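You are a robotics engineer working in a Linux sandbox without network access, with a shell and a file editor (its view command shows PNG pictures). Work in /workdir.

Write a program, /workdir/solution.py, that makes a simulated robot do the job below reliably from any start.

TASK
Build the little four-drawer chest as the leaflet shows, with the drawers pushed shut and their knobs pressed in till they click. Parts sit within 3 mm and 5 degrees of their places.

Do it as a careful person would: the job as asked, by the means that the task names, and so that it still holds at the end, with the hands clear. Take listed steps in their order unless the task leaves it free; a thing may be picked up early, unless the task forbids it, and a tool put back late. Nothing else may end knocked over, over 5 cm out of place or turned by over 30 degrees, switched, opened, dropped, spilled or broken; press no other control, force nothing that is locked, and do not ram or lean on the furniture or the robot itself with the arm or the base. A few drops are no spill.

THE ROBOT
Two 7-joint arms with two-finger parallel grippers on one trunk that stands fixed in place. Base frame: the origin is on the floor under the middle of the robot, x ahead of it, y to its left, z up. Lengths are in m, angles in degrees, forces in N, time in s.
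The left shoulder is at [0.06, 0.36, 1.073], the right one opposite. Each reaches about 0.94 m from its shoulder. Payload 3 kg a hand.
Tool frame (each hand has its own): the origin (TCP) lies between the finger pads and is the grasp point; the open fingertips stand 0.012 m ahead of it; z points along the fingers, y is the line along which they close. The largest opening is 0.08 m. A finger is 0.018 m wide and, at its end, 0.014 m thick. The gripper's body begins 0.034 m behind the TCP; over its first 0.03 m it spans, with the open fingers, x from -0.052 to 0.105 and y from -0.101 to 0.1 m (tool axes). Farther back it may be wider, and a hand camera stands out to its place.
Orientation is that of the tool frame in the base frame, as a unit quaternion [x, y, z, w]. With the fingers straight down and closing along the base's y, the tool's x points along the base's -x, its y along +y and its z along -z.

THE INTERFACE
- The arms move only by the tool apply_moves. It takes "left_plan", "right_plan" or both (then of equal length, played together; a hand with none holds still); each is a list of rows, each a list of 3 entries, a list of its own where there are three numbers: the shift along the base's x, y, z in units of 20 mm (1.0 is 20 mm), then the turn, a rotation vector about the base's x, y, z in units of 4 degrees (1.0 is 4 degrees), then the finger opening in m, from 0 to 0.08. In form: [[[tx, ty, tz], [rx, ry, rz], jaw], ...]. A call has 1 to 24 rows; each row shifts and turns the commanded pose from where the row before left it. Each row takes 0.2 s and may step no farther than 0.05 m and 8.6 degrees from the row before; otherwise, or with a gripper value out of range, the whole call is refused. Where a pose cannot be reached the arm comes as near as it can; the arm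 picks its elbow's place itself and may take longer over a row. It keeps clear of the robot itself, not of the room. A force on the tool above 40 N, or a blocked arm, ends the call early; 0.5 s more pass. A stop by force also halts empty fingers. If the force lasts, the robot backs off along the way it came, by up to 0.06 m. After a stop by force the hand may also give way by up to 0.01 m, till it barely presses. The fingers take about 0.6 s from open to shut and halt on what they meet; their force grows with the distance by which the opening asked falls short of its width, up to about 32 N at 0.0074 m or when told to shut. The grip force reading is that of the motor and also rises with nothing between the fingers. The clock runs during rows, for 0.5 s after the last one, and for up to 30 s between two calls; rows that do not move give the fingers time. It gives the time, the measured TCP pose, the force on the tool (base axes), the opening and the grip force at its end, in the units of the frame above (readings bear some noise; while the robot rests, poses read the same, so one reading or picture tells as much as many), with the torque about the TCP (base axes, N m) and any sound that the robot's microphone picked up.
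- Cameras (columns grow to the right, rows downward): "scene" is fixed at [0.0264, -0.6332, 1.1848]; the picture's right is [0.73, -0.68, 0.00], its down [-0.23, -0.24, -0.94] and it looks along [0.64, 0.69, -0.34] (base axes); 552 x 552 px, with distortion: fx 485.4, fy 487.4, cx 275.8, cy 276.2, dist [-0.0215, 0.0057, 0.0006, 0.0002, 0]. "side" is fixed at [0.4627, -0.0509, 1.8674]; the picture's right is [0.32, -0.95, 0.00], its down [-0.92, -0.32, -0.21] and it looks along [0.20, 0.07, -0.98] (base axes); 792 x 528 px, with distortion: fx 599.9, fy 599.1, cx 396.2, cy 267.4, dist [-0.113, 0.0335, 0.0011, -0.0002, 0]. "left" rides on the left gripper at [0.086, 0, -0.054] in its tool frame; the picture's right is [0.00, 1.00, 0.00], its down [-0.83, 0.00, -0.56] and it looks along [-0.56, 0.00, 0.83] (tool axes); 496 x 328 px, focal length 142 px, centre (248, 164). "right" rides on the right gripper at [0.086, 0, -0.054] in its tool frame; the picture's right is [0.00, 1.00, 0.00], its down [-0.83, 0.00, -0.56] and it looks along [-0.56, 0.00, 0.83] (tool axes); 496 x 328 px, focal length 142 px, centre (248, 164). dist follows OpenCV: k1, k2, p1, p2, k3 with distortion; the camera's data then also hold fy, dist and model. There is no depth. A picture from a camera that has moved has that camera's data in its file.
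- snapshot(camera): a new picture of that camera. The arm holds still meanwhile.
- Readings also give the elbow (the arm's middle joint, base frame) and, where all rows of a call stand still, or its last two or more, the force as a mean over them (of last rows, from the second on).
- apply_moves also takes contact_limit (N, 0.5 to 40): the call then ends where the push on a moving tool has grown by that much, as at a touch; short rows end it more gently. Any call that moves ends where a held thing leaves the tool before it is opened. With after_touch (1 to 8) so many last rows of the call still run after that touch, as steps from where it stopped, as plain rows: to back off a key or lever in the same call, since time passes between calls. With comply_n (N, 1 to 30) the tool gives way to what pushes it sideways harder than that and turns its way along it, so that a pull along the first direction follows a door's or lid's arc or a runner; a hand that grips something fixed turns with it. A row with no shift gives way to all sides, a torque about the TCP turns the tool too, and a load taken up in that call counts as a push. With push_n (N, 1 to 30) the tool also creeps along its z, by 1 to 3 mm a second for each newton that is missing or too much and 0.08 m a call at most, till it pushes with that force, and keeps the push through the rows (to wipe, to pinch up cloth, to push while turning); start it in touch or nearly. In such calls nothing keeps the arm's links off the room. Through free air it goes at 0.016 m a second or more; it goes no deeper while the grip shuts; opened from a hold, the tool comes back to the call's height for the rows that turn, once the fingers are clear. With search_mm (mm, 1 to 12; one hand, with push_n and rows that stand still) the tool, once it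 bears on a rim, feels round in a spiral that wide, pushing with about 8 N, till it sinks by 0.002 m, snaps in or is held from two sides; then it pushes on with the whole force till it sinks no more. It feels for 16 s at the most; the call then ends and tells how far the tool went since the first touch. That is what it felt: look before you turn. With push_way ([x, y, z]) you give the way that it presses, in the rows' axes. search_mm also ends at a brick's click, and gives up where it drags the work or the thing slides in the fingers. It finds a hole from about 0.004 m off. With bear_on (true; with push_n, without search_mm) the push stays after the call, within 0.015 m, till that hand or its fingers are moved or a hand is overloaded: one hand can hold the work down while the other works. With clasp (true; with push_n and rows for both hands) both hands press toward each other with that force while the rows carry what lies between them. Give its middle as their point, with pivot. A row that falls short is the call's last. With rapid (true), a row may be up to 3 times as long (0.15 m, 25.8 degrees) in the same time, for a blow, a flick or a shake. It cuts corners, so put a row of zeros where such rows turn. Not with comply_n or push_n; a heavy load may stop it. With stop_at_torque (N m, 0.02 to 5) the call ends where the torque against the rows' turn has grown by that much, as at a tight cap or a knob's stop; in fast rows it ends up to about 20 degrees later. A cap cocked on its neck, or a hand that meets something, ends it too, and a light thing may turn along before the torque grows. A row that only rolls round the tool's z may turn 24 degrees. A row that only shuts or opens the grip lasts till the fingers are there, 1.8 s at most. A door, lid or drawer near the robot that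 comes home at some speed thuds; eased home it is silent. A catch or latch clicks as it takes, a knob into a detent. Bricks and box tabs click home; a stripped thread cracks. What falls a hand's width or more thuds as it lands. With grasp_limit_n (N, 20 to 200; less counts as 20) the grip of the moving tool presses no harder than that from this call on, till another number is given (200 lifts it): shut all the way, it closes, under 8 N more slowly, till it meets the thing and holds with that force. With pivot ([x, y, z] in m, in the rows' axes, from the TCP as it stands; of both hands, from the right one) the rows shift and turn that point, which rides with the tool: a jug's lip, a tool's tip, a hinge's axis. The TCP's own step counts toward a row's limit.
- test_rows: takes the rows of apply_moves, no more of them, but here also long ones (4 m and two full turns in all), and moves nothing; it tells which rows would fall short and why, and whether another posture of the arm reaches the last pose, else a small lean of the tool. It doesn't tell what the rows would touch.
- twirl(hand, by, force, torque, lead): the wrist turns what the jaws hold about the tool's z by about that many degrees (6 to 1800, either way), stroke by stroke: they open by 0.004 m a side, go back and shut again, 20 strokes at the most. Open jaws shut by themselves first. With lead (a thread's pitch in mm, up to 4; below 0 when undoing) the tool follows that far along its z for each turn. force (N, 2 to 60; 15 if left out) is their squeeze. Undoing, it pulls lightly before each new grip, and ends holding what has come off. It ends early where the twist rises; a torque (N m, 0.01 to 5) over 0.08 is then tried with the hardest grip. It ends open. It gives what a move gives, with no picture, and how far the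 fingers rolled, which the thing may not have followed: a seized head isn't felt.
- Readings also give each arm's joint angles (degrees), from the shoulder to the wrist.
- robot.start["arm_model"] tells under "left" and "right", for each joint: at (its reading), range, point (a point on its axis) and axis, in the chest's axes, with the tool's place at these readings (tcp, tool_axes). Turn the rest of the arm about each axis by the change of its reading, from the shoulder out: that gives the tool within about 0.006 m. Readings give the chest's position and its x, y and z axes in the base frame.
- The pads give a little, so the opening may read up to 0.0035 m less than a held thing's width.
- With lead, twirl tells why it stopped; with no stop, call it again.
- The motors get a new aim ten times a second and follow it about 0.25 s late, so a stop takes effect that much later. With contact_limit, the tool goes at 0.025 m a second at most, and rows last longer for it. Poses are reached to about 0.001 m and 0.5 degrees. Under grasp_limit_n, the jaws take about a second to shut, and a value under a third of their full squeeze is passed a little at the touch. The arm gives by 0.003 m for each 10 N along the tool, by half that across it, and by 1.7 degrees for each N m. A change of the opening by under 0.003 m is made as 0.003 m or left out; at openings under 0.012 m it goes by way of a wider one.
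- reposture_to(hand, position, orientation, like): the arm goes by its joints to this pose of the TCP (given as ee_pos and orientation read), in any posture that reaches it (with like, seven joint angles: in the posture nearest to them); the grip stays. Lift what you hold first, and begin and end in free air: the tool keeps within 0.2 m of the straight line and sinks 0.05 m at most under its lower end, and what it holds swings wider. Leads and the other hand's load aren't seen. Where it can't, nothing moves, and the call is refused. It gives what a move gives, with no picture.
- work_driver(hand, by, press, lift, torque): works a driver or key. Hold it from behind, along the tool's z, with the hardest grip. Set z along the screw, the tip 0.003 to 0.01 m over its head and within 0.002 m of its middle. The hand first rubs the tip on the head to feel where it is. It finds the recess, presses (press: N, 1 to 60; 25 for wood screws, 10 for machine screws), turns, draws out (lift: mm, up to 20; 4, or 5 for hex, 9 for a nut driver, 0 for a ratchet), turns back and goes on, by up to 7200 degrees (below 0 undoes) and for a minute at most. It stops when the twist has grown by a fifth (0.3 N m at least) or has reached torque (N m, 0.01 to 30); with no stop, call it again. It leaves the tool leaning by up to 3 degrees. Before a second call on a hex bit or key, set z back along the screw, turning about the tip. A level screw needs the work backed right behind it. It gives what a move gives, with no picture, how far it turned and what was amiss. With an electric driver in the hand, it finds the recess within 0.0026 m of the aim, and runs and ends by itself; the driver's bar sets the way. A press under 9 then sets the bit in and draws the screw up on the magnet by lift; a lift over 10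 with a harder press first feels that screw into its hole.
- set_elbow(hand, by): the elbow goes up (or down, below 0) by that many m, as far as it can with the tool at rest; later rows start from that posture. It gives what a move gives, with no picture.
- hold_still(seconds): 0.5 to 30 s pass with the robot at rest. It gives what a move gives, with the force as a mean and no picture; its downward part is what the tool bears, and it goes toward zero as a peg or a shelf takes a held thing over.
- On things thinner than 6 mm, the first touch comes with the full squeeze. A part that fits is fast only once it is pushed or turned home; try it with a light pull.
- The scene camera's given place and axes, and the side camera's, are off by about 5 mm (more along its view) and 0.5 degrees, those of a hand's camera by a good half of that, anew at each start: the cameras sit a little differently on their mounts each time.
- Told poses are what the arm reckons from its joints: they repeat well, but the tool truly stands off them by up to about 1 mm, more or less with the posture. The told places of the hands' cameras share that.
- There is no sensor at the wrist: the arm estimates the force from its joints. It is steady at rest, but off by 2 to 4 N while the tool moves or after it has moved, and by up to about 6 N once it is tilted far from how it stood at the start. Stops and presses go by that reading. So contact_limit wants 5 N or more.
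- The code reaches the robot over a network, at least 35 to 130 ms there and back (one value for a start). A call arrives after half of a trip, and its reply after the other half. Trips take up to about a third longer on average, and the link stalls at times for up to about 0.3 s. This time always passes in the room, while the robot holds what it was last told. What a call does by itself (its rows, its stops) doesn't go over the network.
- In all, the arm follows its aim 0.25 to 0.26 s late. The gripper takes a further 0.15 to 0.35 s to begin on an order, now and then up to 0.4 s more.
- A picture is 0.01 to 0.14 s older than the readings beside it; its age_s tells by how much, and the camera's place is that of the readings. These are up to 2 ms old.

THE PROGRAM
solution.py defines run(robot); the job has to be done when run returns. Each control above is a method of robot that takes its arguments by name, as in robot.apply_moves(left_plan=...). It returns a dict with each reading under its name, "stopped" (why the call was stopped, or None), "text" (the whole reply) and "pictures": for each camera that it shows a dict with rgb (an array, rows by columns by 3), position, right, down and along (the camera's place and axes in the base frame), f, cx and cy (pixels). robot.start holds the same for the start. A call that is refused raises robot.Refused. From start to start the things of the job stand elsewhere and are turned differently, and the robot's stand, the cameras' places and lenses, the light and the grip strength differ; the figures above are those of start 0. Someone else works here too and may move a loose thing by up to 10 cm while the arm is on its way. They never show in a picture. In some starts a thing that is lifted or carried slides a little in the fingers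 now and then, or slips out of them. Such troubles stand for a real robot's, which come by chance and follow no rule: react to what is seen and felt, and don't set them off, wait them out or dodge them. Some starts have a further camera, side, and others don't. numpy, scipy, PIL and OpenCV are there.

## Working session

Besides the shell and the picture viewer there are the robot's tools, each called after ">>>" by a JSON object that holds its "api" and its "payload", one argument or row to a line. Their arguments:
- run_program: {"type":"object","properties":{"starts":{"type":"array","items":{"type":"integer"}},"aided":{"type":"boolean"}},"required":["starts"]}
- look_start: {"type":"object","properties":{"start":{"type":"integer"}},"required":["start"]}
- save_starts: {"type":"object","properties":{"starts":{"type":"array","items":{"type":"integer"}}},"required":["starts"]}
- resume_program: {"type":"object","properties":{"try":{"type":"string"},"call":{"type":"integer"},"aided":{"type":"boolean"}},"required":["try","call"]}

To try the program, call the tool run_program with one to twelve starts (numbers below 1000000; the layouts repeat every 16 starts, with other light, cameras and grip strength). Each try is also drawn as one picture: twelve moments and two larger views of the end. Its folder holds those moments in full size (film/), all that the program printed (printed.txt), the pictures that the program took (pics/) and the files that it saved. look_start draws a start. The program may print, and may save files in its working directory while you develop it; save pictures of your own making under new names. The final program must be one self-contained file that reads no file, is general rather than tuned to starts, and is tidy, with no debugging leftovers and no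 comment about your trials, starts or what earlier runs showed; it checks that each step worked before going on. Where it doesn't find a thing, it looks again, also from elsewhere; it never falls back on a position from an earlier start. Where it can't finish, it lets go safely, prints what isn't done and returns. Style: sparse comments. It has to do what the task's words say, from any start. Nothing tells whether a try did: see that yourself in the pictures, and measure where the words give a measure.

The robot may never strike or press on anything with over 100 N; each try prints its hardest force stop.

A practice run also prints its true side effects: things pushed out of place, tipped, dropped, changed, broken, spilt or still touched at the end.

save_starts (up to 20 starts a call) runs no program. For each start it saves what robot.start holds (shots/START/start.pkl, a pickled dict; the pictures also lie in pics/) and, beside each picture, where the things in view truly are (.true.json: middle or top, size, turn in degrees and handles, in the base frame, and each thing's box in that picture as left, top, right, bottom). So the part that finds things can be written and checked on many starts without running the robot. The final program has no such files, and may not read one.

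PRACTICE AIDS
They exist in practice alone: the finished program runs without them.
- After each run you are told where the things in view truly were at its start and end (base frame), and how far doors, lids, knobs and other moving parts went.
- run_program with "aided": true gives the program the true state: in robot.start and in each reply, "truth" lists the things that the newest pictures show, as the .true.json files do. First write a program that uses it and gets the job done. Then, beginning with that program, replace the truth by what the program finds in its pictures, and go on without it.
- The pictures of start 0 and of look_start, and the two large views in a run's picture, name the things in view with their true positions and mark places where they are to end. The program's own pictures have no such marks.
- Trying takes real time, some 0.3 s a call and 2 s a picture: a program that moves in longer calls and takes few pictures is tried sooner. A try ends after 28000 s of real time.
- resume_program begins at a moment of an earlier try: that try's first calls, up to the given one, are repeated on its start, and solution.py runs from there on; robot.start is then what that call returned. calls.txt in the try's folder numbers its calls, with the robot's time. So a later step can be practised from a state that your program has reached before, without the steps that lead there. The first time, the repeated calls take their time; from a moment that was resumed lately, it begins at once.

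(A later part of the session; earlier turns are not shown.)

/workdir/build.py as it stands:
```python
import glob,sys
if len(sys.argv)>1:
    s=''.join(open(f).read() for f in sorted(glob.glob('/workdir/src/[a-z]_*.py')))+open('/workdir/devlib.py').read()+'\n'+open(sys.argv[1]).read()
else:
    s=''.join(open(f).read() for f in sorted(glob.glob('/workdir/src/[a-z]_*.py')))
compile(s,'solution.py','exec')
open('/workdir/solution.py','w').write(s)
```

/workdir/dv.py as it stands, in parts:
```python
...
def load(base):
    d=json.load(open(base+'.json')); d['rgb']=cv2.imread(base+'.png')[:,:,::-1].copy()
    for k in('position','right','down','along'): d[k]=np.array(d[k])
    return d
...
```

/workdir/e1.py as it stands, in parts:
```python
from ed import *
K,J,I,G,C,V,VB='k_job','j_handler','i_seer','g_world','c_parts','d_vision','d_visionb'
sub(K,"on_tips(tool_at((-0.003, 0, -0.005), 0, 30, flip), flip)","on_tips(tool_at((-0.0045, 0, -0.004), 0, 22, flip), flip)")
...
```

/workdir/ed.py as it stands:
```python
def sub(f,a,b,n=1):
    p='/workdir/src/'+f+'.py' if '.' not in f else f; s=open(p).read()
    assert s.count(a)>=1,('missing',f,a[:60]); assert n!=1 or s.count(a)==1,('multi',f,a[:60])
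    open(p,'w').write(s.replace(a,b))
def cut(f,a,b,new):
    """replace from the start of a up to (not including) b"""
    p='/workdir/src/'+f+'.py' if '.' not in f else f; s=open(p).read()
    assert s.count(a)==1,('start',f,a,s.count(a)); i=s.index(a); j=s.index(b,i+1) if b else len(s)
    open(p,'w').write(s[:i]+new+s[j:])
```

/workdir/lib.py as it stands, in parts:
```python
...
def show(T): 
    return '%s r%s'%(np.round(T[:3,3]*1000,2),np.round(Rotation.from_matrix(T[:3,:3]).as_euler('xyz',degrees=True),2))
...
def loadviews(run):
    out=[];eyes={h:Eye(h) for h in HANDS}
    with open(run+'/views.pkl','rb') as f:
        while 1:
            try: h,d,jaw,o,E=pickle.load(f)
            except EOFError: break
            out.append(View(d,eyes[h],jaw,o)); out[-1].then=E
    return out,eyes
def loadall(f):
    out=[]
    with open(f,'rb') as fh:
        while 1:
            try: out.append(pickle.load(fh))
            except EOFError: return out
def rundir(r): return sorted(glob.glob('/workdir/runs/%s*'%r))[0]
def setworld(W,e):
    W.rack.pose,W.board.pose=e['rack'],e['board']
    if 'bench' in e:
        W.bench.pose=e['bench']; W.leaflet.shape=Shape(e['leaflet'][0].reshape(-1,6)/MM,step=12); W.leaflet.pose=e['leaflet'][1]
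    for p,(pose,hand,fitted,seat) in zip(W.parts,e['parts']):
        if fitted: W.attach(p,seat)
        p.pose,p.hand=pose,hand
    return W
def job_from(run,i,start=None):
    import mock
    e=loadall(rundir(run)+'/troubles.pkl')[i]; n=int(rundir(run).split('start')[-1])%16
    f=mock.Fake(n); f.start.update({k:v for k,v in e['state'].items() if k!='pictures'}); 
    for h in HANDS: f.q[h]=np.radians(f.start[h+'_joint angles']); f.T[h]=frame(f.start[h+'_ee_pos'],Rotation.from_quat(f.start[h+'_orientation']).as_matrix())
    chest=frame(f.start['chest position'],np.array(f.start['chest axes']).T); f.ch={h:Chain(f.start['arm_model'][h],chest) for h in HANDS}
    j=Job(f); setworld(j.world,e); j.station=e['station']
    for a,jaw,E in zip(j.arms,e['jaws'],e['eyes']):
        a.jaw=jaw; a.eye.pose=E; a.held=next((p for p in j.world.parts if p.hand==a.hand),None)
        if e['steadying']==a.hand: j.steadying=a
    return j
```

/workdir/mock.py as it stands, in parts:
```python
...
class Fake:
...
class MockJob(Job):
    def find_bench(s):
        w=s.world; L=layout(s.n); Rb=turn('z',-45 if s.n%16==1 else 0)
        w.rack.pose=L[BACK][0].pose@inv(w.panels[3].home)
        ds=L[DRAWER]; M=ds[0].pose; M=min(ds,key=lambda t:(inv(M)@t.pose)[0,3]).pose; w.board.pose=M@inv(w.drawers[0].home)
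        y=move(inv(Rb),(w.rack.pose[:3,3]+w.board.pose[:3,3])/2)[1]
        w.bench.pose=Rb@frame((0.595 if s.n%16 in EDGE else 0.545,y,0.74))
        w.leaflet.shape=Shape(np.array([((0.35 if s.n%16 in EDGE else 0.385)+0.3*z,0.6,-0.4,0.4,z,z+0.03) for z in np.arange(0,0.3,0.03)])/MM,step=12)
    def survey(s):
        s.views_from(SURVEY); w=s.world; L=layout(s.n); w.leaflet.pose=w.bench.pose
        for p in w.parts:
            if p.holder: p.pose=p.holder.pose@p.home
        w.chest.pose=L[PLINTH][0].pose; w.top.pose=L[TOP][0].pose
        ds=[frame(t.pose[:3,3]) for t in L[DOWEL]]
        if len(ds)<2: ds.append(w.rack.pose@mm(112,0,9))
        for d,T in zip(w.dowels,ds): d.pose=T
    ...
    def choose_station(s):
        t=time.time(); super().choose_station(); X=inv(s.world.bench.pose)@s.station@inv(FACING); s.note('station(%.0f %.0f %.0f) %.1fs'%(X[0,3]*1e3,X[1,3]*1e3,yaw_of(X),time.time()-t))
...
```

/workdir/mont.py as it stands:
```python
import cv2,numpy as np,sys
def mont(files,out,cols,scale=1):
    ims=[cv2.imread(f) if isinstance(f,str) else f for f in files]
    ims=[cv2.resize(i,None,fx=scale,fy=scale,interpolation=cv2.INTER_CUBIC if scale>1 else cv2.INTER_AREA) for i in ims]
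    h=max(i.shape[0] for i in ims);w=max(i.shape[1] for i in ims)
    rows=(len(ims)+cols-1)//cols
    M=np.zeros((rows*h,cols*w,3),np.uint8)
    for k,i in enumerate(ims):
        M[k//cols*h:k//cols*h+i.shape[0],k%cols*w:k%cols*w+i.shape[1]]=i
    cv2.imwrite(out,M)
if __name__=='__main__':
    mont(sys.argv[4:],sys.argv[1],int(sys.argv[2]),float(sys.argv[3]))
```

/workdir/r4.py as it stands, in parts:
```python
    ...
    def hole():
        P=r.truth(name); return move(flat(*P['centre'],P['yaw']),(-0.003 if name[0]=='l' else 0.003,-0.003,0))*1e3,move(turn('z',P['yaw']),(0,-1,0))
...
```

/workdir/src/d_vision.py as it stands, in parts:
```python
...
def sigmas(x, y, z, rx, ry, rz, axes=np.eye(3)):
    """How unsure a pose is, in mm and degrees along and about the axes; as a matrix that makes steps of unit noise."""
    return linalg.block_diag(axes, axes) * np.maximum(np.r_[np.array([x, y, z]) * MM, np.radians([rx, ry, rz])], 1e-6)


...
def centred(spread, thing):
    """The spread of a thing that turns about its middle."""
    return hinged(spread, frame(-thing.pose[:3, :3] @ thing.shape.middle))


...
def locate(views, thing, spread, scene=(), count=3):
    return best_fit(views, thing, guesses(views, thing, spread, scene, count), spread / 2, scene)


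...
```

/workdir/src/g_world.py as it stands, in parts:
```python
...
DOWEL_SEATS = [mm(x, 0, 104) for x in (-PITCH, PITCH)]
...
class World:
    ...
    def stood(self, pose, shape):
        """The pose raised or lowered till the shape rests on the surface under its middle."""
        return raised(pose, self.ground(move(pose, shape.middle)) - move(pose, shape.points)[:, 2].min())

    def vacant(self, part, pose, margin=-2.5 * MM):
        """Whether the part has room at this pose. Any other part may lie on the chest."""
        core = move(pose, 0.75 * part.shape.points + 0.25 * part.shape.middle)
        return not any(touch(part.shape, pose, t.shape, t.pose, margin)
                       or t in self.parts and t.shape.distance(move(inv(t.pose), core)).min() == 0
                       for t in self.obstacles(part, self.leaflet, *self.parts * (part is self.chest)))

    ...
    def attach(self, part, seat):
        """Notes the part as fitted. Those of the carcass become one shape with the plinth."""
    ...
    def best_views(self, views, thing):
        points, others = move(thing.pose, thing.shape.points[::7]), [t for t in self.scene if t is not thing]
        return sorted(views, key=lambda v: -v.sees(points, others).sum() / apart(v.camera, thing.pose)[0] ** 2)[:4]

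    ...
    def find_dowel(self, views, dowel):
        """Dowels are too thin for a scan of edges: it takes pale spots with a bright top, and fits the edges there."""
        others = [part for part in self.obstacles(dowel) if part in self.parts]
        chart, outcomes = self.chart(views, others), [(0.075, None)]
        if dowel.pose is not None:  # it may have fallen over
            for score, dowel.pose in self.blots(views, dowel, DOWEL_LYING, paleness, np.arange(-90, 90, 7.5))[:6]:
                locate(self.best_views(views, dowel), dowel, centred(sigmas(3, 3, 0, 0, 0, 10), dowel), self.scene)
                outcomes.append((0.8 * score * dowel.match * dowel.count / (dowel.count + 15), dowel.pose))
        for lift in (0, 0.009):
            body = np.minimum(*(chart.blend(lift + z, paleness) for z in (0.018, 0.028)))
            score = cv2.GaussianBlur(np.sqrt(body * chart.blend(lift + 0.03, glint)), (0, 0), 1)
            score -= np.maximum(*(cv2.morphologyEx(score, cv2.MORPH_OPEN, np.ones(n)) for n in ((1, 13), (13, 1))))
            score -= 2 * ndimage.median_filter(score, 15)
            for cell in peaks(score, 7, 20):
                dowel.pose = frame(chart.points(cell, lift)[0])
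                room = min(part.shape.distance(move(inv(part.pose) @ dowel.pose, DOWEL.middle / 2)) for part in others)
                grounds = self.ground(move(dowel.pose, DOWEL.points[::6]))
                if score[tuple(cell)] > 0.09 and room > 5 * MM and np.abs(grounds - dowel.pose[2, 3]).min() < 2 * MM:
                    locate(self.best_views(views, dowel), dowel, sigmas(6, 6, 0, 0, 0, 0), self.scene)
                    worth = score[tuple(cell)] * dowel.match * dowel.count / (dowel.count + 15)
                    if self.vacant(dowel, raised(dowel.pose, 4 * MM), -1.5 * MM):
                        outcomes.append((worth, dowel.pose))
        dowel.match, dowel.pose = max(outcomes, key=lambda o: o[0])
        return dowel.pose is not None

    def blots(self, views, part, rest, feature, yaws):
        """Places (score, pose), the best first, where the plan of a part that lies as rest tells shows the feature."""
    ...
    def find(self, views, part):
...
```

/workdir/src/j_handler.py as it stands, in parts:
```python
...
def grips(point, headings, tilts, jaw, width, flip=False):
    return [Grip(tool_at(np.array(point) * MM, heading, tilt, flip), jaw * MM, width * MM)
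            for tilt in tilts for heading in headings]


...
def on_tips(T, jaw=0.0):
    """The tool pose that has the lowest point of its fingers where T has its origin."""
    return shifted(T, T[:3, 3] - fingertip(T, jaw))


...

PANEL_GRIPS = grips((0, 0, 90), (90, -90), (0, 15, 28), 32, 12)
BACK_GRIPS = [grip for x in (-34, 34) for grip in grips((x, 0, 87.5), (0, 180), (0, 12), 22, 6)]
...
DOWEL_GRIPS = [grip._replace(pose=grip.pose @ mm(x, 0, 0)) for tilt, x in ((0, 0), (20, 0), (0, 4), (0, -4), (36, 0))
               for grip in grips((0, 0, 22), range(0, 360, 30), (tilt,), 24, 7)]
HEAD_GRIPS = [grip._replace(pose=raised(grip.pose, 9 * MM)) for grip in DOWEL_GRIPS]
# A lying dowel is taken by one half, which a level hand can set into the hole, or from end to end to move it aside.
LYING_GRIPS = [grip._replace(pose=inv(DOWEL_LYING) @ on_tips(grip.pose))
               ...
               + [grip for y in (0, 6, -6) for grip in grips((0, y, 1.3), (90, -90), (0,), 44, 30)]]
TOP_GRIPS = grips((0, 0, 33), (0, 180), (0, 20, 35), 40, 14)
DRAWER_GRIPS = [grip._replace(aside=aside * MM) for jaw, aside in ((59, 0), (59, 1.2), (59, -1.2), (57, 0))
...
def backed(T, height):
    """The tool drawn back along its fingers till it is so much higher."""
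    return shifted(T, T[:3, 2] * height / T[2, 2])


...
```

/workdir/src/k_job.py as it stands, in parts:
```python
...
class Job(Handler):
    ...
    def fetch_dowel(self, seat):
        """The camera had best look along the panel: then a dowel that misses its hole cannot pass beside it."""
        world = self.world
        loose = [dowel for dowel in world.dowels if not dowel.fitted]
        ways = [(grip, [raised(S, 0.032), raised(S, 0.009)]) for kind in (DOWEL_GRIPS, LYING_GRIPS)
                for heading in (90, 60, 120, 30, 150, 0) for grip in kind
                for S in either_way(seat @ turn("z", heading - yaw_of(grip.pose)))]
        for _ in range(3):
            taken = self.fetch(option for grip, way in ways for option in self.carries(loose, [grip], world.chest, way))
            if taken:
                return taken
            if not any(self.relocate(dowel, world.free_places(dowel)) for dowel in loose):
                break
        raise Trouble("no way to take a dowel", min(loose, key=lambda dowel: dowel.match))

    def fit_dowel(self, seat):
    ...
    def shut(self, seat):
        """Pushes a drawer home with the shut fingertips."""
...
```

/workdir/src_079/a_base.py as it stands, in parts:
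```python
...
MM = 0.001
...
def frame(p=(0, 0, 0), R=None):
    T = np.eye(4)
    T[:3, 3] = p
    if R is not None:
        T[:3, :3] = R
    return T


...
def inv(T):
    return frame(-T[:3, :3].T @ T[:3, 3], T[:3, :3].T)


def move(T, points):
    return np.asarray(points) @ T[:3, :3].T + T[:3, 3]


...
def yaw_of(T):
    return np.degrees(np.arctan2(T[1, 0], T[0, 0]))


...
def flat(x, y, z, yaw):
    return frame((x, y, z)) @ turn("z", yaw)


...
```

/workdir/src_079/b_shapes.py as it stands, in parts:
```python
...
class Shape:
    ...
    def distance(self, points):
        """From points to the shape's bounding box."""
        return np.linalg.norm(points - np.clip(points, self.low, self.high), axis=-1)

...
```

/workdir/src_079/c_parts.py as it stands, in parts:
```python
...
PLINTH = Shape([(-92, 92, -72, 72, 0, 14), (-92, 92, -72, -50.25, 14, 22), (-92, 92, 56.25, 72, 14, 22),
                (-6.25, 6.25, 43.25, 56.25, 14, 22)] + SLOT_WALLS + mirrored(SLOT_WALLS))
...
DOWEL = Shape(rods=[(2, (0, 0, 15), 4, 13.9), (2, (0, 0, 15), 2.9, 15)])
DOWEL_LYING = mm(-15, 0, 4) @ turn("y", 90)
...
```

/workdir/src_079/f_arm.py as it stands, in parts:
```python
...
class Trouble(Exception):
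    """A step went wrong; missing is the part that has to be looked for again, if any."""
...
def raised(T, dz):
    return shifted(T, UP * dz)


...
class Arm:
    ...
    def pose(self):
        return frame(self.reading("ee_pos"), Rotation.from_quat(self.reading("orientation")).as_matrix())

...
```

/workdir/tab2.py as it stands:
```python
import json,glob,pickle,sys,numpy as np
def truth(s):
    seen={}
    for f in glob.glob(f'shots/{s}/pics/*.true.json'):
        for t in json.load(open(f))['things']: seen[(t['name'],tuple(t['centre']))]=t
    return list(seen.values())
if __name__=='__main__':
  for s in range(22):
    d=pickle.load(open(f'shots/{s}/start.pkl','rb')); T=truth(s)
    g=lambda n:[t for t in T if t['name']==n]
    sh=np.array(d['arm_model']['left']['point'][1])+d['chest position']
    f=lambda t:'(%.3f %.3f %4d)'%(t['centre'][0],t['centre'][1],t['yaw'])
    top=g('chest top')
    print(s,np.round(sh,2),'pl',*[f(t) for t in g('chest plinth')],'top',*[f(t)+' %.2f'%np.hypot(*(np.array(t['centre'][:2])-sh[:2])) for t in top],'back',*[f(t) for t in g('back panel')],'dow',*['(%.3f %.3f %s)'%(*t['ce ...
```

```bash
cd /workdir && export OMP_NUM_THREADS=1 && ls runs/080*/pics | grep png | tr '\n' ' '; sed -n 76,83p lib.py; cat > n1.py <<'EOF'
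from lib import *
import faulthandler,time,resource
faulthandler.dump_traceback_later(45,exit=True)
j=job_from('080',0); W=j.world
V,eyes=loadviews(rundir('080'))
for v in V: v.eye.pose=v.then; print(v.eye.hand,show(v.camera))
d=min(W.dowels,key=lambda d:-d.pose[2,3]); last=d.pose
for vs in (V[-8:-5],V[-7:-4],V[-8:-1],V[-7:]):
    t=time.time(); d.pose=last; print(W.find(vs,d) and show(d.pose@frame(DOWEL.middle)),d.match,time.time()-t,resource.getrusage(0).ru_maxrss/1e3,flush=True)
EOF
(ulimit -v 2500000; timeout 60 python3 n1.py 2>&1 | tail -20)
```

```text
294_left.png 295_right.png 304_right.png 306_right.png 309_right.png 320_right.png 325_right.png 330_right.png 336_right.png 341_right.png 346_right.png 351_right.png 357_right.png def setworld(W,e):
    W.rack.pose,W.board.pose=e['rack'],e['board']
    if 'bench' in e:
        W.bench.pose=e['bench']; W.leaflet.shape=Shape(e['leaflet'][0].reshape(-1,6)/MM,step=12); W.leaflet.pose=e['leaflet'][1]
    for p,(pose,hand,fitted,seat) in zip(W.parts,e['parts']):
        if fitted: W.attach(p,seat)
        p.pose,p.hand=pose,hand
    return W
left [772.9 146.3 940.5] r[145.99  -0.13   0.05]
right [ 323.8 -361.2 1144. ] r[145.58  -0.11  90.03]
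right [ 640.5  -208.83  873.75] r[146.51   0.11  90.07]
right [ 640.9  -208.62  854.55] r[146.54   0.09  90.07]
right [ 710.54 -124.78  853.76] r[146.28   0.31  10.06]
right [ 642.2  -194.31  884.53] r[146.38  14.18  89.92]
right [ 680.71 -128.2   938.14] r[136.52   0.49  29.79]
right [ 634.06 -208.84  938.03] r[136.6    0.4   89.66]
right [ 680.94 -289.54  938.23] r[136.62   0.16 150.08]
right [ 709.73 -283.66  937.83] r[136.55   0.14 169.74]
right [ 642.03 -231.64  937.34] r[136.21   0.13 114.75]
right [ 641.77 -153.73  938.43] r[136.75   0.35  64.9 ]
right [ 710.28 -101.03  937.04] r[136.46   0.42   9.85]
False 0.075 1.1033499240875244 152.924
False 0.075 1.213024377822876 163.824
False 0.075 1.9639892578125 163.828
False 0.075 1.8003389835357666 163.828
```

```bash
cd /workdir && export OMP_NUM_THREADS=1 && head -3 lib.py; cat > n1.py <<'EOF'
from lib import *
import faulthandler,time,resource
faulthandler.dump_traceback_later(45,exit=True)
j=job_from('080',0); W=j.world
V,eyes=loadviews(rundir('080'))
for v in V: v.eye.pose=v.then
print([(show(d.pose),d.hand,d.fitted) for d in W.dowels])
d=min(W.dowels,key=lambda d:-d.pose[2,3]); last=d.pose
for vs in (V[-7:-4],V[-7:]):
    for s,d.pose in W.blots(vs,d,DOWEL_LYING,paleness,np.arange(-90,90,7.5))[:4]:
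        locate(W.best_views(vs,d),d,centred(sigmas(3,3,0,0,0,10),d),W.scene)
        print(round(s,3),show(d.pose@frame(DOWEL.middle)),round(d.match,2),d.count)
EOF
(ulimit -v 2500000; timeout 60 python3 n1.py 2>&1 | tail -20); sed -n 40,200p x0.py
```

```text
import glob,pickle,json
exec(''.join(open(f).read() for f in sorted(glob.glob('/workdir/src/[a-z]_*.py'))))
from mont import mont
[('[ 726.48 -211.82  812.26] r[-14.01  -0.13  -0.1 ]', None, False), ('[ 629.04 -243.13  740.99] r[-0. -0.  0.]', None, False)]
0.155 [ 726.12 -193.56  753.99] r[ 45.67  90.   -42.74] 0.0 0
0.067 [ 826.69 -198.38  753.99] r[150.12  90.   147.46] 0.0 0
0.046 [ 579.34 -187.89  744.99] r[ 61.19  90.   -17.09] 0.0 0
0.046 [ 893.29 -144.3   744.99] r[-67.88  90.   -67.4 ] 0.0 0
0.158 [ 725.92 -193.48  753.99] r[ -11.94   90.   -101.29] 0.0 0
0.057 [ 586.49 -143.41  744.99] r[ 145.33   90.   -130.02] 0.0 0
0.05 [ 579.21 -183.02  744.99] r[ -74.63   90.   -159.34] 0.0 0
    try: d=_sight(self,view,thing,*a,**k)
    finally:
        note('sight v%d %s m%.2f %s%s'%(view.n,thing.name,thing.match,show(thing.pose),_err(view,thing))); _event(self,'sight',view,thing,b)
    return d
Seer.sight=_s
_sd=Seer.sight_dowel
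def _s3(self,arm,dowel,here):
    b=dowel.pose
    try: _sd(self,arm,dowel,here)
    finally:
        view=_V[0]; note('sight v%d dowel m%.2f %s%s'%(view.n,dowel.match,show(dowel.pose),_err(view,dowel))); _event(self,'sight',view,dowel,b)
Seer.sight_dowel=_s3; _V=[None]
_sh=Seer.sight_held
def _s2(self,view,part):
    b=part.pose; _sh(self,view,part); arm=self.arms[HANDS.index(part.hand)]
    note('held v%d %s m%.2f off %s%s'%(view.n,part.name,part.match,show(arm.grip_used.pose@part.pose),_err(view,part))); _event(self,'held',view,part,b)
Seer.sight_held=_s2
_bs=Seer.back_has_shifted
def _s4(self,arm):
    b=arm.held.gripped; r=_bs(self,arm); view=_V[0]; part=arm.held
    note('across v%d %s m%.2f off %s%s'%(view.n,r,part.match,show(arm.grip_used.pose@part.pose),_err(view,part))); _event(self,'across',view,part,b); return r
Seer.back_has_shifted=_s4
_V2=View.__init__; _N=[0]; _TRUTH=[None]
def _num(self,*a,**k):
    _V2(self,*a,**k); self.n=_N[0]; _N[0]+=1; self.truth=_TRUTH[0]; _V[0]=self
View.__init__=_num
_cf=Arm.can_follow; _TEXT=['']
def _c(self,*poses):
    ok=_cf(self,*poses)
    if not ok: note('test %s n%d %s'%(self.hand[0],len(poses),re.sub(r'row [\d, ]+ ','',_TEXT[0].split('short:')[-1])[:80].replace('\n',' ')))
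    return ok
Arm.can_follow=_c
_ro=Mover.route
def _r(self,arm,B,*a):
    w=_ro(self,arm,B,*a)
    if w is None: note('noroute %s %s'%(arm.hand[0],show(B)))
    return w
Mover.route=_r
_run=run
def run(robot):
    class Spy:
        def __getattr__(s,k): return getattr(robot,k)
        def test_rows(s,**k):
            _TEXT[0]='refused'; r=robot.test_rows(**k); _TEXT[0]=r['text']; return r
        def snapshot(s,**k):
            r=robot.snapshot(**k); _TRUTH[0]=r.get('truth'); return r
    try: _run(Spy())
    except SystemError: pass
    except Exception: print(traceback.format_exc()[-900:])
```

View /workdir/runs/080_start95/pics/346_right.png

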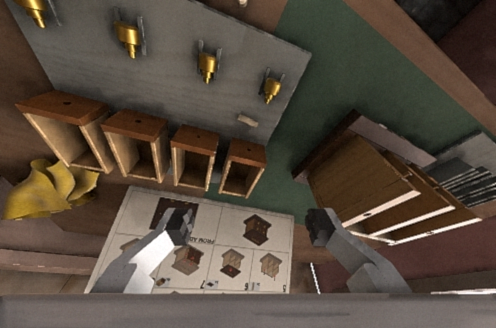

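```bash
cd /workdir && export OMP_NUM_THREADS=1 && cat > n1.py <<'EOF'
from lib import *
import faulthandler,time,resource
faulthandler.dump_traceback_later(40,exit=True)
W=setworld(World(),loadall(rundir('080')+'/troubles.pkl')[0])
V,eyes=loadviews(rundir('080'))
for v in V: v.eye.pose=v.then
d=W.dowels[0]; last=d.pose
for vs in (V[-7:-4],V[-7:]):
    t=time.time(); d.pose=last; print(W.find(vs,d) and show(d.pose@frame(DOWEL.middle)),d.match,time.time()-t,resource.getrusage(0).ru_maxrss/1e3,flush=True)
pickle.dump(d.pose,open('/tmp/dp.pkl','wb'))
j=job_from('080',0); j.world.dowels[0].pose=d.pose
t=time.time(); print(j.fetch_dowel(DOWEL_SEATS[0])[0].hand,time.time()-t)
EOF
(ulimit -v 2500000; timeout 60 python3 n1.py 2>&1 | tail -20); sed -n 105,132p src/b_shapes.py; grep -n "def sampled" -A 12 src/*.py; grep -n "def tool_at" -A 5 src/*.py
```

```text
[ 725.82 -191.41  753.99] r[ 50.14  90.   -41.2 ] 0.08728823 2.5471012592315674 187.232
[ 725.88 -192.64  753.99] r[  1.52  90.   -91.14] 0.09676285 2.78515887260437 191.692
Timeout (0:00:40)!
Thread 0x00007f4be1ad3780 (most recent call first):
  File "<string>", line 51 in nudged
  File "<string>", line 794 in sampled
  File "<string>", line 1707 in carries
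  File "<string>", line 2206 in <genexpr>
  File "<string>", line 1670 in safest_first
  File "<string>", line 1424 in choose
  File "<string>", line 1718 in fetch
  File "<string>", line 2206 in fetch_dowel
  File "/workdir/n1.py", line 12 in <module>
def boxes_hide(boxes, eye, points):
    t = (boxes[None] - eye[:, None]) / (points - eye + 1e-12)[:, None, :, None]
    near, far = np.minimum(t[..., 0], t[..., 1]).max(2), np.maximum(t[..., 0], t[..., 1]).min(2)
    return ((near < far) & (near < 1) & (far > 0)).any(1)


def touch(a, A, b, B, margin=0.0):
    """Whether shape a at pose A comes within margin of shape b at pose B."""
    X = inv(A) @ B
    if a.distance(move(X, b.middle)) > b.radius + 2 * abs(margin):
        return False
    return a.near(move(X, b.points), margin) or b.near(move(inv(X), a.points), margin)


def mirrored(boxes):
    return [(-b[1], -b[0]) + tuple(b[2:]) for b in boxes]


def joined(members, step=2.0):
    """One shape of several, each given with a pose that is square to the axes."""
    boxes, rods, holes = [], [], []
    for shape, T in members:
        boxes += [np.sort(move(T, box.T), 0).T.ravel().round(6) / MM for box in shape.boxes]
        for kept, given in ((rods, shape.given_rods), (holes, shape.given_holes)):
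            kept += [(np.abs(T[:3, axis]).argmax(), move(T, np.array(centre) * MM) / MM, *sizes)
                     for axis, centre, *sizes in given]
    return Shape(boxes, rods, holes, step=step)

src/f_arm.py:30:def sampled(poses, length, degrees):
src/f_arm.py-31-    """The poses with more of them in between, at most so far apart."""
src/f_arm.py-32-    dense = [poses[0]]
src/f_arm.py-33-    for A, B in zip(poses, poses[1:]):
src/f_arm.py-34-        off, angle = apart(A, B)
src/f_arm.py-35-        count, d = int(np.ceil(max(off / length, angle / degrees))), between(A, B)
src/f_arm.py-36-        dense += [nudged(A, d * (i + 1) / count) for i in range(count)]
src/f_arm.py-37-    return dense
src/f_arm.py-38-
src/f_arm.py-39-
src/f_arm.py-40-class Arm:
src/f_arm.py-41-    def __init__(self, robot, hand, state, bench):
src/f_arm.py-42-        self.robot, self.hand, self.state, self.bench = robot, hand, state, bench
src/f_arm.py:17:def tool_at(p, heading, tilt=0, flip=False):
src/f_arm.py-18-    """Fingers down, leaning by tilt toward heading; the camera is behind them, or ahead if flipped."""
src/f_arm.py-19-    return frame(p) @ turn("z", heading) @ turn("y", -tilt) @ turn("z", 180 * flip) @ DOWN
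src/f_arm.py-20-
src/f_arm.py-21-
src/f_arm.py-22-def raised(T, dz):
```

```bash
cd /workdir && export OMP_NUM_THREADS=1 && cat > n2.py <<'EOF'
from lib import *
import time,cProfile,pstats,signal
j=job_from('080',0); j.world.dowels[0].pose=pickle.load(open('/tmp/dp.pkl','rb'))
T0=time.time(); N=[0,0]
_c=Job.carries
def c(self,parts,grips,ref,way):
    N[0]+=1
    if N[0]%100==0: print('n',N,round(time.time()-T0,1),flush=True)
    for o in _c(self,parts,grips,ref,way):
        N[1]+=1
        if N[1]<6: print('opt',N,o[0].hand,j.world.dowels.index(o[2].part),o[2].risk,round(time.time()-T0,1),flush=True)
        yield o
Job.carries=c
def h(*a): raise KeyboardInterrupt
signal.signal(signal.SIGALRM,h); signal.alarm(40)
p=cProfile.Profile()
try: print(p.runcall(j.fetch_dowel,DOWEL_SEATS[0])[0].hand)
except KeyboardInterrupt: pass
print(N,time.time()-T0)
pstats.Stats(p).sort_stats('cumtime').print_stats(16)
EOF
timeout 60 python3 n2.py 2>&1 | cut -c1-150 | tail -45; sed -n 36,78p src/b_shapes.py
```

```text
[1, 0] 40.19311571121216
         19289538 function calls in 40.192 seconds

   Ordered by: cumulative time
   List reduced from 107 to 16 due to restriction <16>

   ncalls  tottime  percall  cumtime  percall filename:lineno(function)
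        1    0.002    0.002   40.192   40.192 <string>:2198(fetch_dowel)
        1    0.000    0.000   40.169   40.169 <string>:1716(fetch)
        1    0.000    0.000   40.169   40.169 <string>:1419(choose)
        1    0.000    0.000   40.168   40.168 <string>:1667(safest_first)
        1    0.000    0.000   40.168   40.168 <string>:2206(<genexpr>)
        1    0.000    0.000   40.168   40.168 /workdir/n2.py:6(c)
        1    0.000    0.000   40.168   40.168 <string>:1700(carries)
        1    7.182    7.182   40.168   40.168 <string>:788(sampled)
  3210812   22.996    0.000   32.985    0.000 <string>:49(nudged)
  3213304    3.401    0.000    9.996    0.000 <string>:21(frame)
  3213324    1.155    0.000    1.155    0.000 {built-in method numpy.zeros}
  6426656    0.535    0.000    0.535    0.000 {built-in method _operator.index}
      828    0.006    0.000    0.012    0.000 <string>:33(turn)
     1661    0.002    0.000    0.009    0.000 <string>:780(raised)
     1664    0.003    0.000    0.007    0.000 <string>:45(shifted)


    def _box_edges(self, step):
        spans = {}
        for box, axis in itertools.product(self.boxes, range(3)):
            for a, b in itertools.product(box[(axis + 1) % 3], box[(axis + 2) % 3]):
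                spans.setdefault((axis, round(a, 6), round(b, 6)), []).extend(box[axis])
        lines = []
        for (axis, a, b), ends in spans.items():
            t, u, v = np.eye(3)[[axis, (axis + 1) % 3, (axis + 2) % 3]]
            count = max(1, int(round((max(ends) - min(ends)) / step)))
            along = min(ends) + (np.arange(count) + 0.503) / count * (max(ends) - min(ends))
            points = along[:, None] * t + a * u + b * v
            corners = np.array([u + v, u - v, v - u, -u - v])
            filled = np.array([self.holds(points + 5e-5 * c) for c in corners]).T
            keep = filled.sum(1) % 2 == 1
            if keep.any():
                lines.append((points[keep], np.tile(t, (keep.sum(), 1)), -(filled @ corners)[keep]))
        return lines

    def holds(self, points):
        p = points[:, None]
        return ((p > self.boxes[..., 0]) & (p < self.boxes[..., 1])).all(2).any(1)

    def core(self):
        """Some points scattered through the shape's boxes."""
        points = np.random.default_rng(0).uniform(self.low, self.high, (2000, 3))
        return points[self.holds(points)][:150]

    def alike(self, T):
        """The poses in which the shape takes up about the same room as at T."""
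        size = self.high - self.low
        return [T @ frame(self.middle, R) @ frame(-self.middle) for R in Rotation.create_group("O").as_matrix()
                if np.abs(np.abs(R @ size) - size).max() < 0.015]

    def near(self, points, margin):
        p = points[((points > self.low - margin) & (points < self.high + margin)).all(1)][:, None]
        return ((p > self.solids[..., 0] - margin) & (p < self.solids[..., 1] + margin)).all(2).any()

    def distance(self, points):
        """From points to the shape's bounding box."""
        return np.linalg.norm(points - np.clip(points, self.low, self.high), axis=-1)

    def outline(self, eye):
```

```bash
cd /workdir && export OMP_NUM_THREADS=1 && cat > /tmp/e.py <<'EOF'
import sys; sys.path.insert(0,'/workdir')
from ed import *
sub('j_handler','T[:3, 2] * height / T[2, 2])','T[:3, 2] * height / min(T[2, 2], -0.3))')
sub('g_world','(0.8 * score * dowel.match','(0.9 * score * dowel.match')
EOF
python3 /tmp/e.py; python3 build.py; timeout 60 python3 n2.py 2>&1 | cut -c1-150 | head -12; cat mock.py; grep -n "/ [a-zA-Z_.]*\[" src/*.py | cut -c1-170
```

```text
opt [1, 1] right 1 1 0.1
opt [2, 2] right 1 1 0.1
opt [13, 3] right 1 1 0.2
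opt [14, 4] right 1 1 0.2
opt [25, 5] left 1 0 0.3
Traceback (most recent call last):
  File "/workdir/n2.py", line 17, in <module>
    try: print(p.runcall(j.fetch_dowel,DOWEL_SEATS[0])[0].hand)
               ~~~~~~~~~^^^^^^^^^^^^^^^^^^^^^^^^^^^^^^
  File "<string>", line 2206, in fetch_dowel
"""kinematic mock: perfect perception, own IK. python3 mock.py starts..."""
from lib import *
import sys,time
from tab2 import truth
class Refused(Exception): pass
class Fake:
    Refused=Refused
    def __init__(s,n):
        s.start=pickle.load(open(f'shots/{n}/start.pkl','rb')); st=s.start
        chest=frame(st['chest position'],np.array(st['chest axes']).T)
        s.ch={h:Chain(st['arm_model'][h],chest) for h in HANDS}; s.q={h:np.radians(st[h+'_joint angles']) for h in HANDS}
        s.T={h:frame(st[h+'_ee_pos'],Rotation.from_quat(st[h+'_orientation']).as_matrix()) for h in HANDS}; s.w={h:0.08 for h in HANDS}; s.t=0; s.log=[]; s.rep=0
    def follow(s,h,plan,fine):
        T,q=s.T[h],s.q[h][None]; ok=True
        for r in plan:
            B=nudged(T,np.r_[np.array(r[0])*0.02,np.radians(r[1])*4])
            if fine: assert np.linalg.norm(r[0])<=2.5001 and np.linalg.norm(r[1])<=2.1501,r
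            for X in sampled([T,B],0.05,12)[1:]:
                q,re_,_=s.ch[h].solve(X,q,5)
                if not re_[0] or s.ch[h].margin(q)[0]<8: q,re_,_=s.ch[h].solve(X,q,40)
                ok&=bool(re_[0])
            T=B
        return T,q[0],ok
    def reply(s,text=''):
        d={'stopped':None,'text':text,'time_s':s.t}
        for h in HANDS: d.update({h+'_ee_pos':s.T[h][:3,3],h+'_orientation':Rotation.from_matrix(s.T[h][:3,:3]).as_quat(),h+'_joint angles':np.degrees(s.q[h]),h+'_gripper_width':s.w[h]})
        return d
    def apply_moves(s,**k):
        h='left' if 'left_plan' in k else 'right'; plan=k[h+'_plan']; assert 0<len(plan)<=24
        if 'contact_limit' in k and s.stop: plan=[[list(np.array(r[0])*s.stop),r[1],r[2]] for r in plan]
        s.T[h],s.q[h],ok=s.follow(h,plan,True); s.t+=0.2*len(plan)+0.6
        if not ok: print('   !short',h,show(s.T[h]),np.degrees(s.q[h]).round())
        s.w[h]=max(plan[-1][2],s.width.get(h,0))
        return s.reply('heard: snap' if k.get('push_n',0)>=12 else '')
    width={}; stop=None
    def test_rows(s,**k):
        h='left' if 'left_plan' in k else 'right'; assert len(k[h+'_plan'])<=24
        return {'text':'' if s.follow(h,k[h+'_plan'],False)[2] else 'fall short'}
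    def set_elbow(s,hand,by):
        q=s.q[hand].copy(); q[2]*=0.3; q2,ok,_=s.ch[hand].solve(s.T[hand],q[None],30)
        if ok[0]: s.q[hand]=q2[0]
        return s.reply()
    def reposture_to(s,hand,position,orientation,like):
        T=frame(position,Rotation.from_quat(orientation).as_matrix()); q,ok,_=s.ch[hand].solve(T,np.radians([like]),40)
        if not ok[0]: raise Refused()
        s.T[hand],s.q[hand]=T,q[0]; s.t+=4; s.rep+=1
        return s.reply()
def layout(n):
    th=truth_things(truth(n%16)+truth(n%16+16) if n%16<6 else truth(n%16)); W={}
    for t in th:
        if not any(apart(t.pose,o.pose)[0]<0.004 for o in W.get(t.shape,[])): W.setdefault(t.shape,[]).append(t)
    return W
EDGE={3,7,8,9,11,13,15}
class MockJob(Job):
    def find_bench(s):
        w=s.world; L=layout(s.n); Rb=turn('z',-45 if s.n%16==1 else 0)
        w.rack.pose=L[BACK][0].pose@inv(w.panels[3].home)
        ds=L[DRAWER]; M=ds[0].pose; M=min(ds,key=lambda t:(inv(M)@t.pose)[0,3]).pose; w.board.pose=M@inv(w.drawers[0].home)
        y=move(inv(Rb),(w.rack.pose[:3,3]+w.board.pose[:3,3])/2)[1]
        w.bench.pose=Rb@frame((0.595 if s.n%16 in EDGE else 0.545,y,0.74))
        w.leaflet.shape=Shape(np.array([((0.35 if s.n%16 in EDGE else 0.385)+0.3*z,0.6,-0.4,0.4,z,z+0.03) for z in np.arange(0,0.3,0.03)])/MM,step=12)
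    def survey(s):
        s.views_from(SURVEY); w=s.world; L=layout(s.n); w.leaflet.pose=w.bench.pose
        for p in w.parts:
            if p.holder: p.pose=p.holder.pose@p.home
        w.chest.pose=L[PLINTH][0].pose; w.top.pose=L[TOP][0].pose
        ds=[frame(t.pose[:3,3]) for t in L[DOWEL]]
        if len(ds)<2: ds.append(w.rack.pose@mm(112,0,9))
        for d,T in zip(w.dowels,ds): d.pose=T
    def sight(s,*a,**k): return 0
    def search(s,p): pass
    def sight_held(s,v,p): p.match=1
    def back_has_shifted(s,a): return False
    def choose_station(s):
        t=time.time(); super().choose_station(); X=inv(s.world.bench.pose)@s.station@inv(FACING); s.note('station(%.0f %.0f %.0f) %.1fs'%(X[0,3]*1e3,X[1,3]*1e3,yaw_of(X),time.time()-t))
    def note(s,x): print(x,end=' ',flush=True)
    def grasp(s,arm,part,grip):
        s.note('%s:%s%s'%(arm.hand[0].upper(),part.name[:4],'*'*s.robot.rep)); s.robot.rep=0
        g=arm.grip
        def gg(j):
            s.robot.width={arm.hand:grip.width} if j==0 else {}; arm.grip=g; return g(j)
        arm.grip=gg; super().grasp(arm,part,grip)
    def release(s,arm,away): s.robot.width={}; super().release(arm,away)
    def tamp(s,*a): pass
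    def strokes(s,path):
        s.note('stroke(%d)'%len(path)); return super().strokes(path)
    def set_down(s,*a): s.note("down"); super().set_down(*a)
    def steady_chest(s):
        if not s.steadying:
            super().steady_chest(); X=inv(s.world.chest.pose)@s.steadying.pose; s.note('hold(%.0f %.0f t%.0f)'%(X[0,3]*1e3,X[1,3]*1e3,np.degrees(np.arccos(min(1,-X[2,2])))))
Arm.look=lambda s:None
fit=locate=lambda *a,**k:None
import lib; lib.refine=lambda *a:1
import lib; lib.fit=lib.locate=fit; lib.misfit=lambda *a:0; World.slot_contrast=lambda *a:1
if __name__=='__main__':
  for n in map(int,sys.argv[1:]):
    t=time.time(); print('==',n,end=' '); f=Fake(n); j=MockJob(f); j.n=n
    try: j.build(); j.withdraw()
    except Trouble as e: print('TROUBLE',e,end=' ')
    print('| sim %.0f real %.0f'%(f.t,time.time()-t))
src/b_shapes.py:99:            caps = (np.array([[-half], [half]]) - o[axis]) / d[:, axis]
src/d_vision.py:121:        size = np.linalg.norm(total, axis=2) / count[:, None]
src/d_vision.py:137:    return np.dstack([(gx * gx - gy * gy).sum(2), 2 * (gx * gy).sum(2)]) / scale[..., None]
src/d_vision.py:203:        thing.match = float(2 * shown.sum() / whole.sum() + (shown[telling] / whole[telling]).min()) / 3
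src/d_vision.py:214:    ray = c[:, :2] / c[:, 2:]
src/d_vision.py:216:    slope = (np.c_[normals, -(normals * ray).sum(1)] * view.f / c[:, 2:]) @ camera[:3, :3].T
```

```bash
cd /workdir && export OMP_NUM_THREADS=1 && cat devlib.py | head -40; cat > n3.py <<'EOF'
"""lying dowels at random places: can they be fitted (mock)?"""
from mock import *
import signal,io,contextlib
def h(*a): raise Trouble('TIMEOUT')
signal.signal(signal.SIGALRM,h)
for n in map(int,sys.argv[1:]):
    rng=np.random.default_rng(n); f=Fake(n%16); j=MockJob(f); j.n=n%16; W=j.world
    with contextlib.redirect_stdout(io.StringIO()):
        j.find_bench(); j.views_from=lambda p:[]; j.survey(); j.choose_station()
    W.chest.pose=j.station
    for p in W.panels: W.attach(p,p.seat)
    k=rng.integers(2); d=W.dowels[k]; W.attach(W.dowels[1-k],DOWEL_SEATS[1-n%2]); seat=DOWEL_SEATS[n%2]
    a,b=d.pose[:3,3],(W.chest.pose@seat)[:3,3]
    while 1:
        p=a+(b-a)*rng.uniform()+rng.normal(0,0.025,3); T=W.stood(flat(*p,yaw_of(W.bench.pose)+rng.uniform(-90,90))@DOWEL_LYING,DOWEL)
        if W.vacant(d,raised(T,0.001),0) and PLINTH.distance(move(inv(W.chest.pose),T[:3,3]))>0 and move(inv(W.bench.pose),p)[0]>-0.015: break
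    d.pose=T; t=time.time(); print(n,'seat',n%2,np.round(1e3*move(inv(W.chest.pose)@T,DOWEL.middle)),end=' '); signal.alarm(60)
    fd=j.fetch_dowel
    def f2(s):
        arm,way=fd(s); X=way[0]@arm.grip_used.pose; print('tilt %.0f'%np.degrees(np.arccos(-X[2,2])),np.round(X[:2,2],1),end=' '); return arm,way
    j.fetch_dowel=f2
    try: j.fit_dowel(seat); print('ok',end=' ')
    except Trouble as e: print('TROUBLE',e,end=' ')
    signal.alarm(0); print('%.0fs'%(time.time()-t),flush=True)
EOF
(timeout 280 python3 n3.py 0 1 2 3 4 5 6 7 > /tmp/a.txt 2>&1 &  timeout 280 python3 n3.py 8 9 10 11 12 13 14 15 > /tmp/b.txt 2>&1; wait); cat /tmp/a.txt /tmp/b.txt | cut -c1-200
```

```text
import pickle
np.set_printoptions(suppress=True,linewidth=200)
def show(T):
    return '%s r%s'%(np.round(T[:3,3]*1000,1),np.round(Rotation.from_matrix(T[:3,:3]).as_euler('xyz',degrees=True),1))
def truth_things(truth):
    out=[]
    for t in [t for t in truth if 'foot_top_z' in t]:
        x,y,z=t['centre']; T=flat(x,y,t['foot_top_z'][0],t['yaw']); n=t['name']
        m={'chest plinth':(PLINTH,mm(0,0,0)),'left side panel':(LEFT_SIDE,mm(-3,0,0)),'right side panel':(RIGHT_SIDE,mm(3,0,0)),'middle panel':(MIDDLE,mm(0,0,0)),'back panel':(BACK,mm(0,0,0)),'dowel':(DOWEL,mm(0,0,0)),'chest top':(TOP,mm(0,0,0)),'small drawer':(DRAWER,mm(0,0,0)),'drawer knob':(KNOB,mm(0,0,10))}
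        if n in m: out.append(Thing(n,m[n][0],T@m[n][1]))
    return out
def tr(arm,name):
    return [(t['centre'],t['yaw'],t['tilt']) for t in arm.state['truth'] if t['name']==name]
def say(arm,tag,r=None):
    extra='' if r is None else ' | '.join(l for l in r['text'].split('\n') if not l.startswith(('left_','right_','chest','time_s','left joints','right joints')))
    print(tag,show(arm.pose),'F',arm.force,'M',arm.reading('torque'),'w',arm.width,extra)
_call=Arm.call
def _traced(self,control,**a):
    r=_call(self,control,**a)
    extra=' | '.join(l for l in r['text'].split('\n') if not l.startswith(('left_','right_','chest','time_s','left joints','right joints','stops so far')))
    opts={k:v for k,v in a.items() if not k.endswith('_plan') and k not in('like','orientation','position')}
    n=len(a.get(self.hand+'_plan',[]))
    with open('trace.txt','a') as f: f.write('%.1f %s %s n%d %s %s F%s w%.4f %s @e%s q%s M%s\n'%(r['time_s'],self.hand[0],control[:5],n,opts or '',show(self.pose),self.force,self.width,extra[:200],np.round(self.reading('elbow')*100).astype(int).tolist(),np.round(np.degrees(self.joints)).astype(int).tolist(),np.round(self.reading('torque'),2).tolist()))
    return r
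Arm.call=_traced
_LOG=[]
_View=View.__init__
def _logged(self,picture,eye,jaw,other_tool=None):
    _View(self,picture,eye,jaw,other_tool)
    d={k:(np.asarray(v,np.uint8) if k=='rgb' else v) for k,v in picture.items()}
    with open('views.pkl','ab') as f: pickle.dump((eye.hand,d,jaw,other_tool,eye.pose),f)
View.__init__=_logged
0 seat 0 [-121.  -49.   13.] TROUBLE no way to take a dowel 2s
1 seat 1 [-101.   97.   13.] TROUBLE no way to take a dowel 2s
2 seat 0 [-113.  -13.   13.] TROUBLE no way to take a dowel 3s
3 seat 1 [-114.    7.   13.] TROUBLE no way to take a dowel 2s
4 seat 0 [-109.   77.   13.] TROUBLE no way to take a dowel 2s
5 seat 1 [ 12. -95.   4.] TROUBLE no way to take a dowel 3s
6 seat 0 [-83.  83.   4.] TROUBLE no way to take a dowel 3s
7 seat 1 [-116.  -10.   13.] TROUBLE no way to take a dowel 2s
8 seat 0 [-117.  -10.   13.] TROUBLE no way to take a dowel 2s
9 seat 1 [-182.   55.   13.] L:dowe tilt 75 [-0.8  0.5] ok 3s
10 seat 0 [-123.   26.   13.] TROUBLE no way to take a dowel 3s
11 seat 1 [111.  30.   4.] TROUBLE no way to take a dowel 2s
12 seat 0 [-112.   -4.   13.] TROUBLE no way to take a dowel 3s
13 seat 1 [ 94. -79.   4.] TROUBLE no way to take a dowel 3s
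14 seat 0 [-90. -81.   4.] TROUBLE no way to take a dowel 3s
15 seat 1 [-14. -91.   4.] TROUBLE no way to take a dowel 3s
```

```bash
cd /workdir && export OMP_NUM_THREADS=1 && cat > /tmp/e.py <<'EOF'
import sys; sys.path.insert(0,'/workdir')
from ed import *
cut('j_handler','# A lying dowel is taken','TOP_GRIPS =','''# A lying dowel is taken by one half, so that a level hand can set the other into the hole. To be moved aside it is
# taken by its ends, or about crosswise: the fingers turn it as they shut.
HALF_GRIPS = lying(grips((11, 0, 0), (180,), (15, 0, 28), 24, 7, True))
LYING_GRIPS = lying(grip for tilt in (0, 20, 38) for flip in (False, True)[:1 + bool(tilt)]
                    for y, headings, width in [(0, (0, 180, 15, 195, -15, 165, 32, 212, -32, 148), 7),
                                               (0, (90, -90, 105, -75, 75, -105), 30), (6, (-90,), 30), (-6, (90,), 30)]
                    for grip in grips((0, y, 0), headings, (tilt,), width + 16, width, flip))
''')
sub('j_handler','PANEL_GRIPS = ','''def lying(grips):
    """Grips in the axes of the ground under a lying dowel, lowered till the fingertips are just above it."""
    return [grip._replace(pose=inv(DOWEL_LYING) @ raised(on_tips(grip.pose), 1.3 * MM)) for grip in grips]


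PANEL_GRIPS = ''')
sub('k_job','(DOWEL_GRIPS, LYING_GRIPS)','(DOWEL_GRIPS, HALF_GRIPS)')
EOF
python3 /tmp/e.py; sed -i "s/print(n,'seat',n%2,/print(n,'seat',n%2,np.round(1e3*move(inv(W.chest.pose),a))[:2],/" n3.py
(timeout 280 python3 n3.py 0 1 2 3 4 5 6 7 > /tmp/a.txt 2>&1 &  timeout 280 python3 n3.py 8 9 10 11 12 13 14 15 > /tmp/b.txt 2>&1; wait); cat /tmp/a.txt /tmp/b.txt | cut -c1-200
```

```text
0 seat 0 [-119.  -37.] [-121.  -49.   13.] L:dowe down L:dowe tilt 90 [0.7 0.7] ok 4s
1 seat 1 [-151.  111.] [-101.   97.   13.] TROUBLE no way to take a dowel 3s
2 seat 0 [-66.  -4.] [-113.  -13.   13.] TROUBLE no way to take a dowel 3s
3 seat 1 [-82.  -6.] [-114.    7.   13.] TROUBLE no way to take a dowel 3s
4 seat 0 [-118.   72.] [-109.   77.   13.] L:dowe down L:dowe down L:dowe down TROUBLE no way to take a dowel 7s
5 seat 1 [-17. -42.] [ 12. -95.   4.] TROUBLE no way to take a dowel 4s
6 seat 0 [-93. 142.] [-83.  83.   4.] TROUBLE no way to take a dowel 4s
7 seat 1 [-130.  -44.] [-116.  -10.   13.] TROUBLE no way to take a dowel 3s
8 seat 0 [ -5. -39.] [-117.  -10.   13.] L:dowe down L:dowe tilt 75 [ 0.8 -0.5] ok 4s
9 seat 1 [-132.   60.] [-182.   55.   13.] L:dowe tilt 75 [-0.8  0.5] ok 2s
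10 seat 0 [-153.   53.] [-123.   26.   13.] TROUBLE no way to take a dowel 3s
11 seat 1 [-36.  -9.] [111.  30.   4.] TROUBLE no way to take a dowel 3s
12 seat 0 [-140.   40.] [-112.   -4.   13.] TROUBLE no way to take a dowel 3s
13 seat 1 [ -7. -36.] [ 94. -79.   4.] L:dowe down L:dowe tilt 75 [-0.8  0.5] ok 7s
14 seat 0 [-77. -47.] [-90. -81.   4.] TROUBLE no way to take a dowel 4s
15 seat 1 [-30. -47.] [-14. -91.   4.] TROUBLE no way to take a dowel 4s
```

```bash
cd /workdir && export OMP_NUM_THREADS=1 && sed -i "s/j.survey(); j.choose_station()/j.survey(); j.choose_station(); j.attempt(j.bring_plinth)/; s/,DOWEL.middle)),end/,DOWEL.middle)),'yaw',round(yaw_of(inv(W.bench.pose)@T@inv(DOWEL_LYING))),end/" n3.py
(timeout 280 python3 n3.py $(seq 0 11) > /tmp/a.txt 2>&1 &  timeout 280 python3 n3.py $(seq 12 23) > /tmp/b.txt 2>&1; wait); cat /tmp/a.txt /tmp/b.txt | cut -c1-200
```

```text
0 seat 0 [-119.  -37.] [-121.  -49.   13.] yaw -21 L:dowe* down L:dowe tilt 90 [0.7 0.7] ok 4s
1 seat 1 [-151.  111.] [-101.   97.   13.] yaw 45 TROUBLE no way to take a dowel 3s
2 seat 0 [205.  20.] [185.   4.  13.] yaw 41 R:dowe* down R:dowe down R:dowe down TROUBLE no way to take a dowel 9s
3 seat 1 [181. -88.] [169. -57.  13.] yaw -12 L:dowe* down R:dowe* tilt 90 [-1.  -0.3] ok 5s
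4 seat 0 [-118.   72.] [-109.   77.   13.] yaw -22 L:dowe* down L:dowe down L:dowe down TROUBLE no way to take a dowel 7s
5 seat 1 [-191.   44.] [-104.    6.   13.] yaw 27 TROUBLE no way to take a dowel 3s
6 seat 0 [-93. 142.] [-83.  83.   4.] yaw -88 TROUBLE no way to take a dowel 3s
7 seat 1 [-130.  -44.] [-116.  -10.   13.] yaw -35 TROUBLE no way to take a dowel 3s
8 seat 0 [215.  -4.] [105.  19.   4.] yaw -14 TROUBLE no way to take a dowel 3s
9 seat 1 [-132.   60.] [-182.   55.   13.] yaw 51 L:dowe* tilt 75 [-0.8  0.5] ok 2s
10 seat 0 [-153.   53.] [-123.   26.   13.] yaw 78 TROUBLE no way to take a dowel 3s
11 seat 1 [180. -88.] [136. -13.   4.] yaw 77 TROUBLE no way to take a dowel 3s
12 seat 0 [-140.   40.] [-112.   -4.   13.] yaw 53 TROUBLE no way to take a dowel 3s
13 seat 1 [207.  20.] [134.   9.   4.] yaw -38 TROUBLE no way to take a dowel 3s
14 seat 0 [181. -88.] [164. -96.   4.] yaw 9 R:dowe down R:dowe down R:dowe down TROUBLE no way to take a dowel 14s
15 seat 1 [ 280. -100.] [130. -54.   4.] yaw -64 R:dowe* tilt 75 [-0.8  0.5] ok 3s
16 seat 0 [-119.  -37.] [-122.    5.   13.] yaw -86 L:dowe* down L:dowe tilt 75 [0.8 0.5] ok 4s
17 seat 1 [ 136. -119.] [135. -77.  13.] yaw -44 R:dowe* tilt 90 [-1.   0.2] ok 4s
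18 seat 0 [205.  20.] [119.  30.   4.] yaw -20 TROUBLE no way to take a dowel 3s
19 seat 1 [181. -88.] [148. -41.   4.] yaw 22 TROUBLE no way to take a dowel 3s
20 seat 0 [-118.   72.] [-136.   42.   13.] yaw 67 TROUBLE no way to take a dowel 3s
21 seat 1 [181. -88.] [ 70. -79.   4.] yaw 87 TROUBLE no way to take a dowel 4s
22 seat 0 [-172.   61.] [-189.  112.   13.] yaw 53 L:dowe* tilt 75 [0.8 0.5] ok 2s
23 seat 1 [182. -88.] [166. -33.  13.] yaw 64 R:dowe* tilt 90 [-0.7  0.7] ok 2s
```

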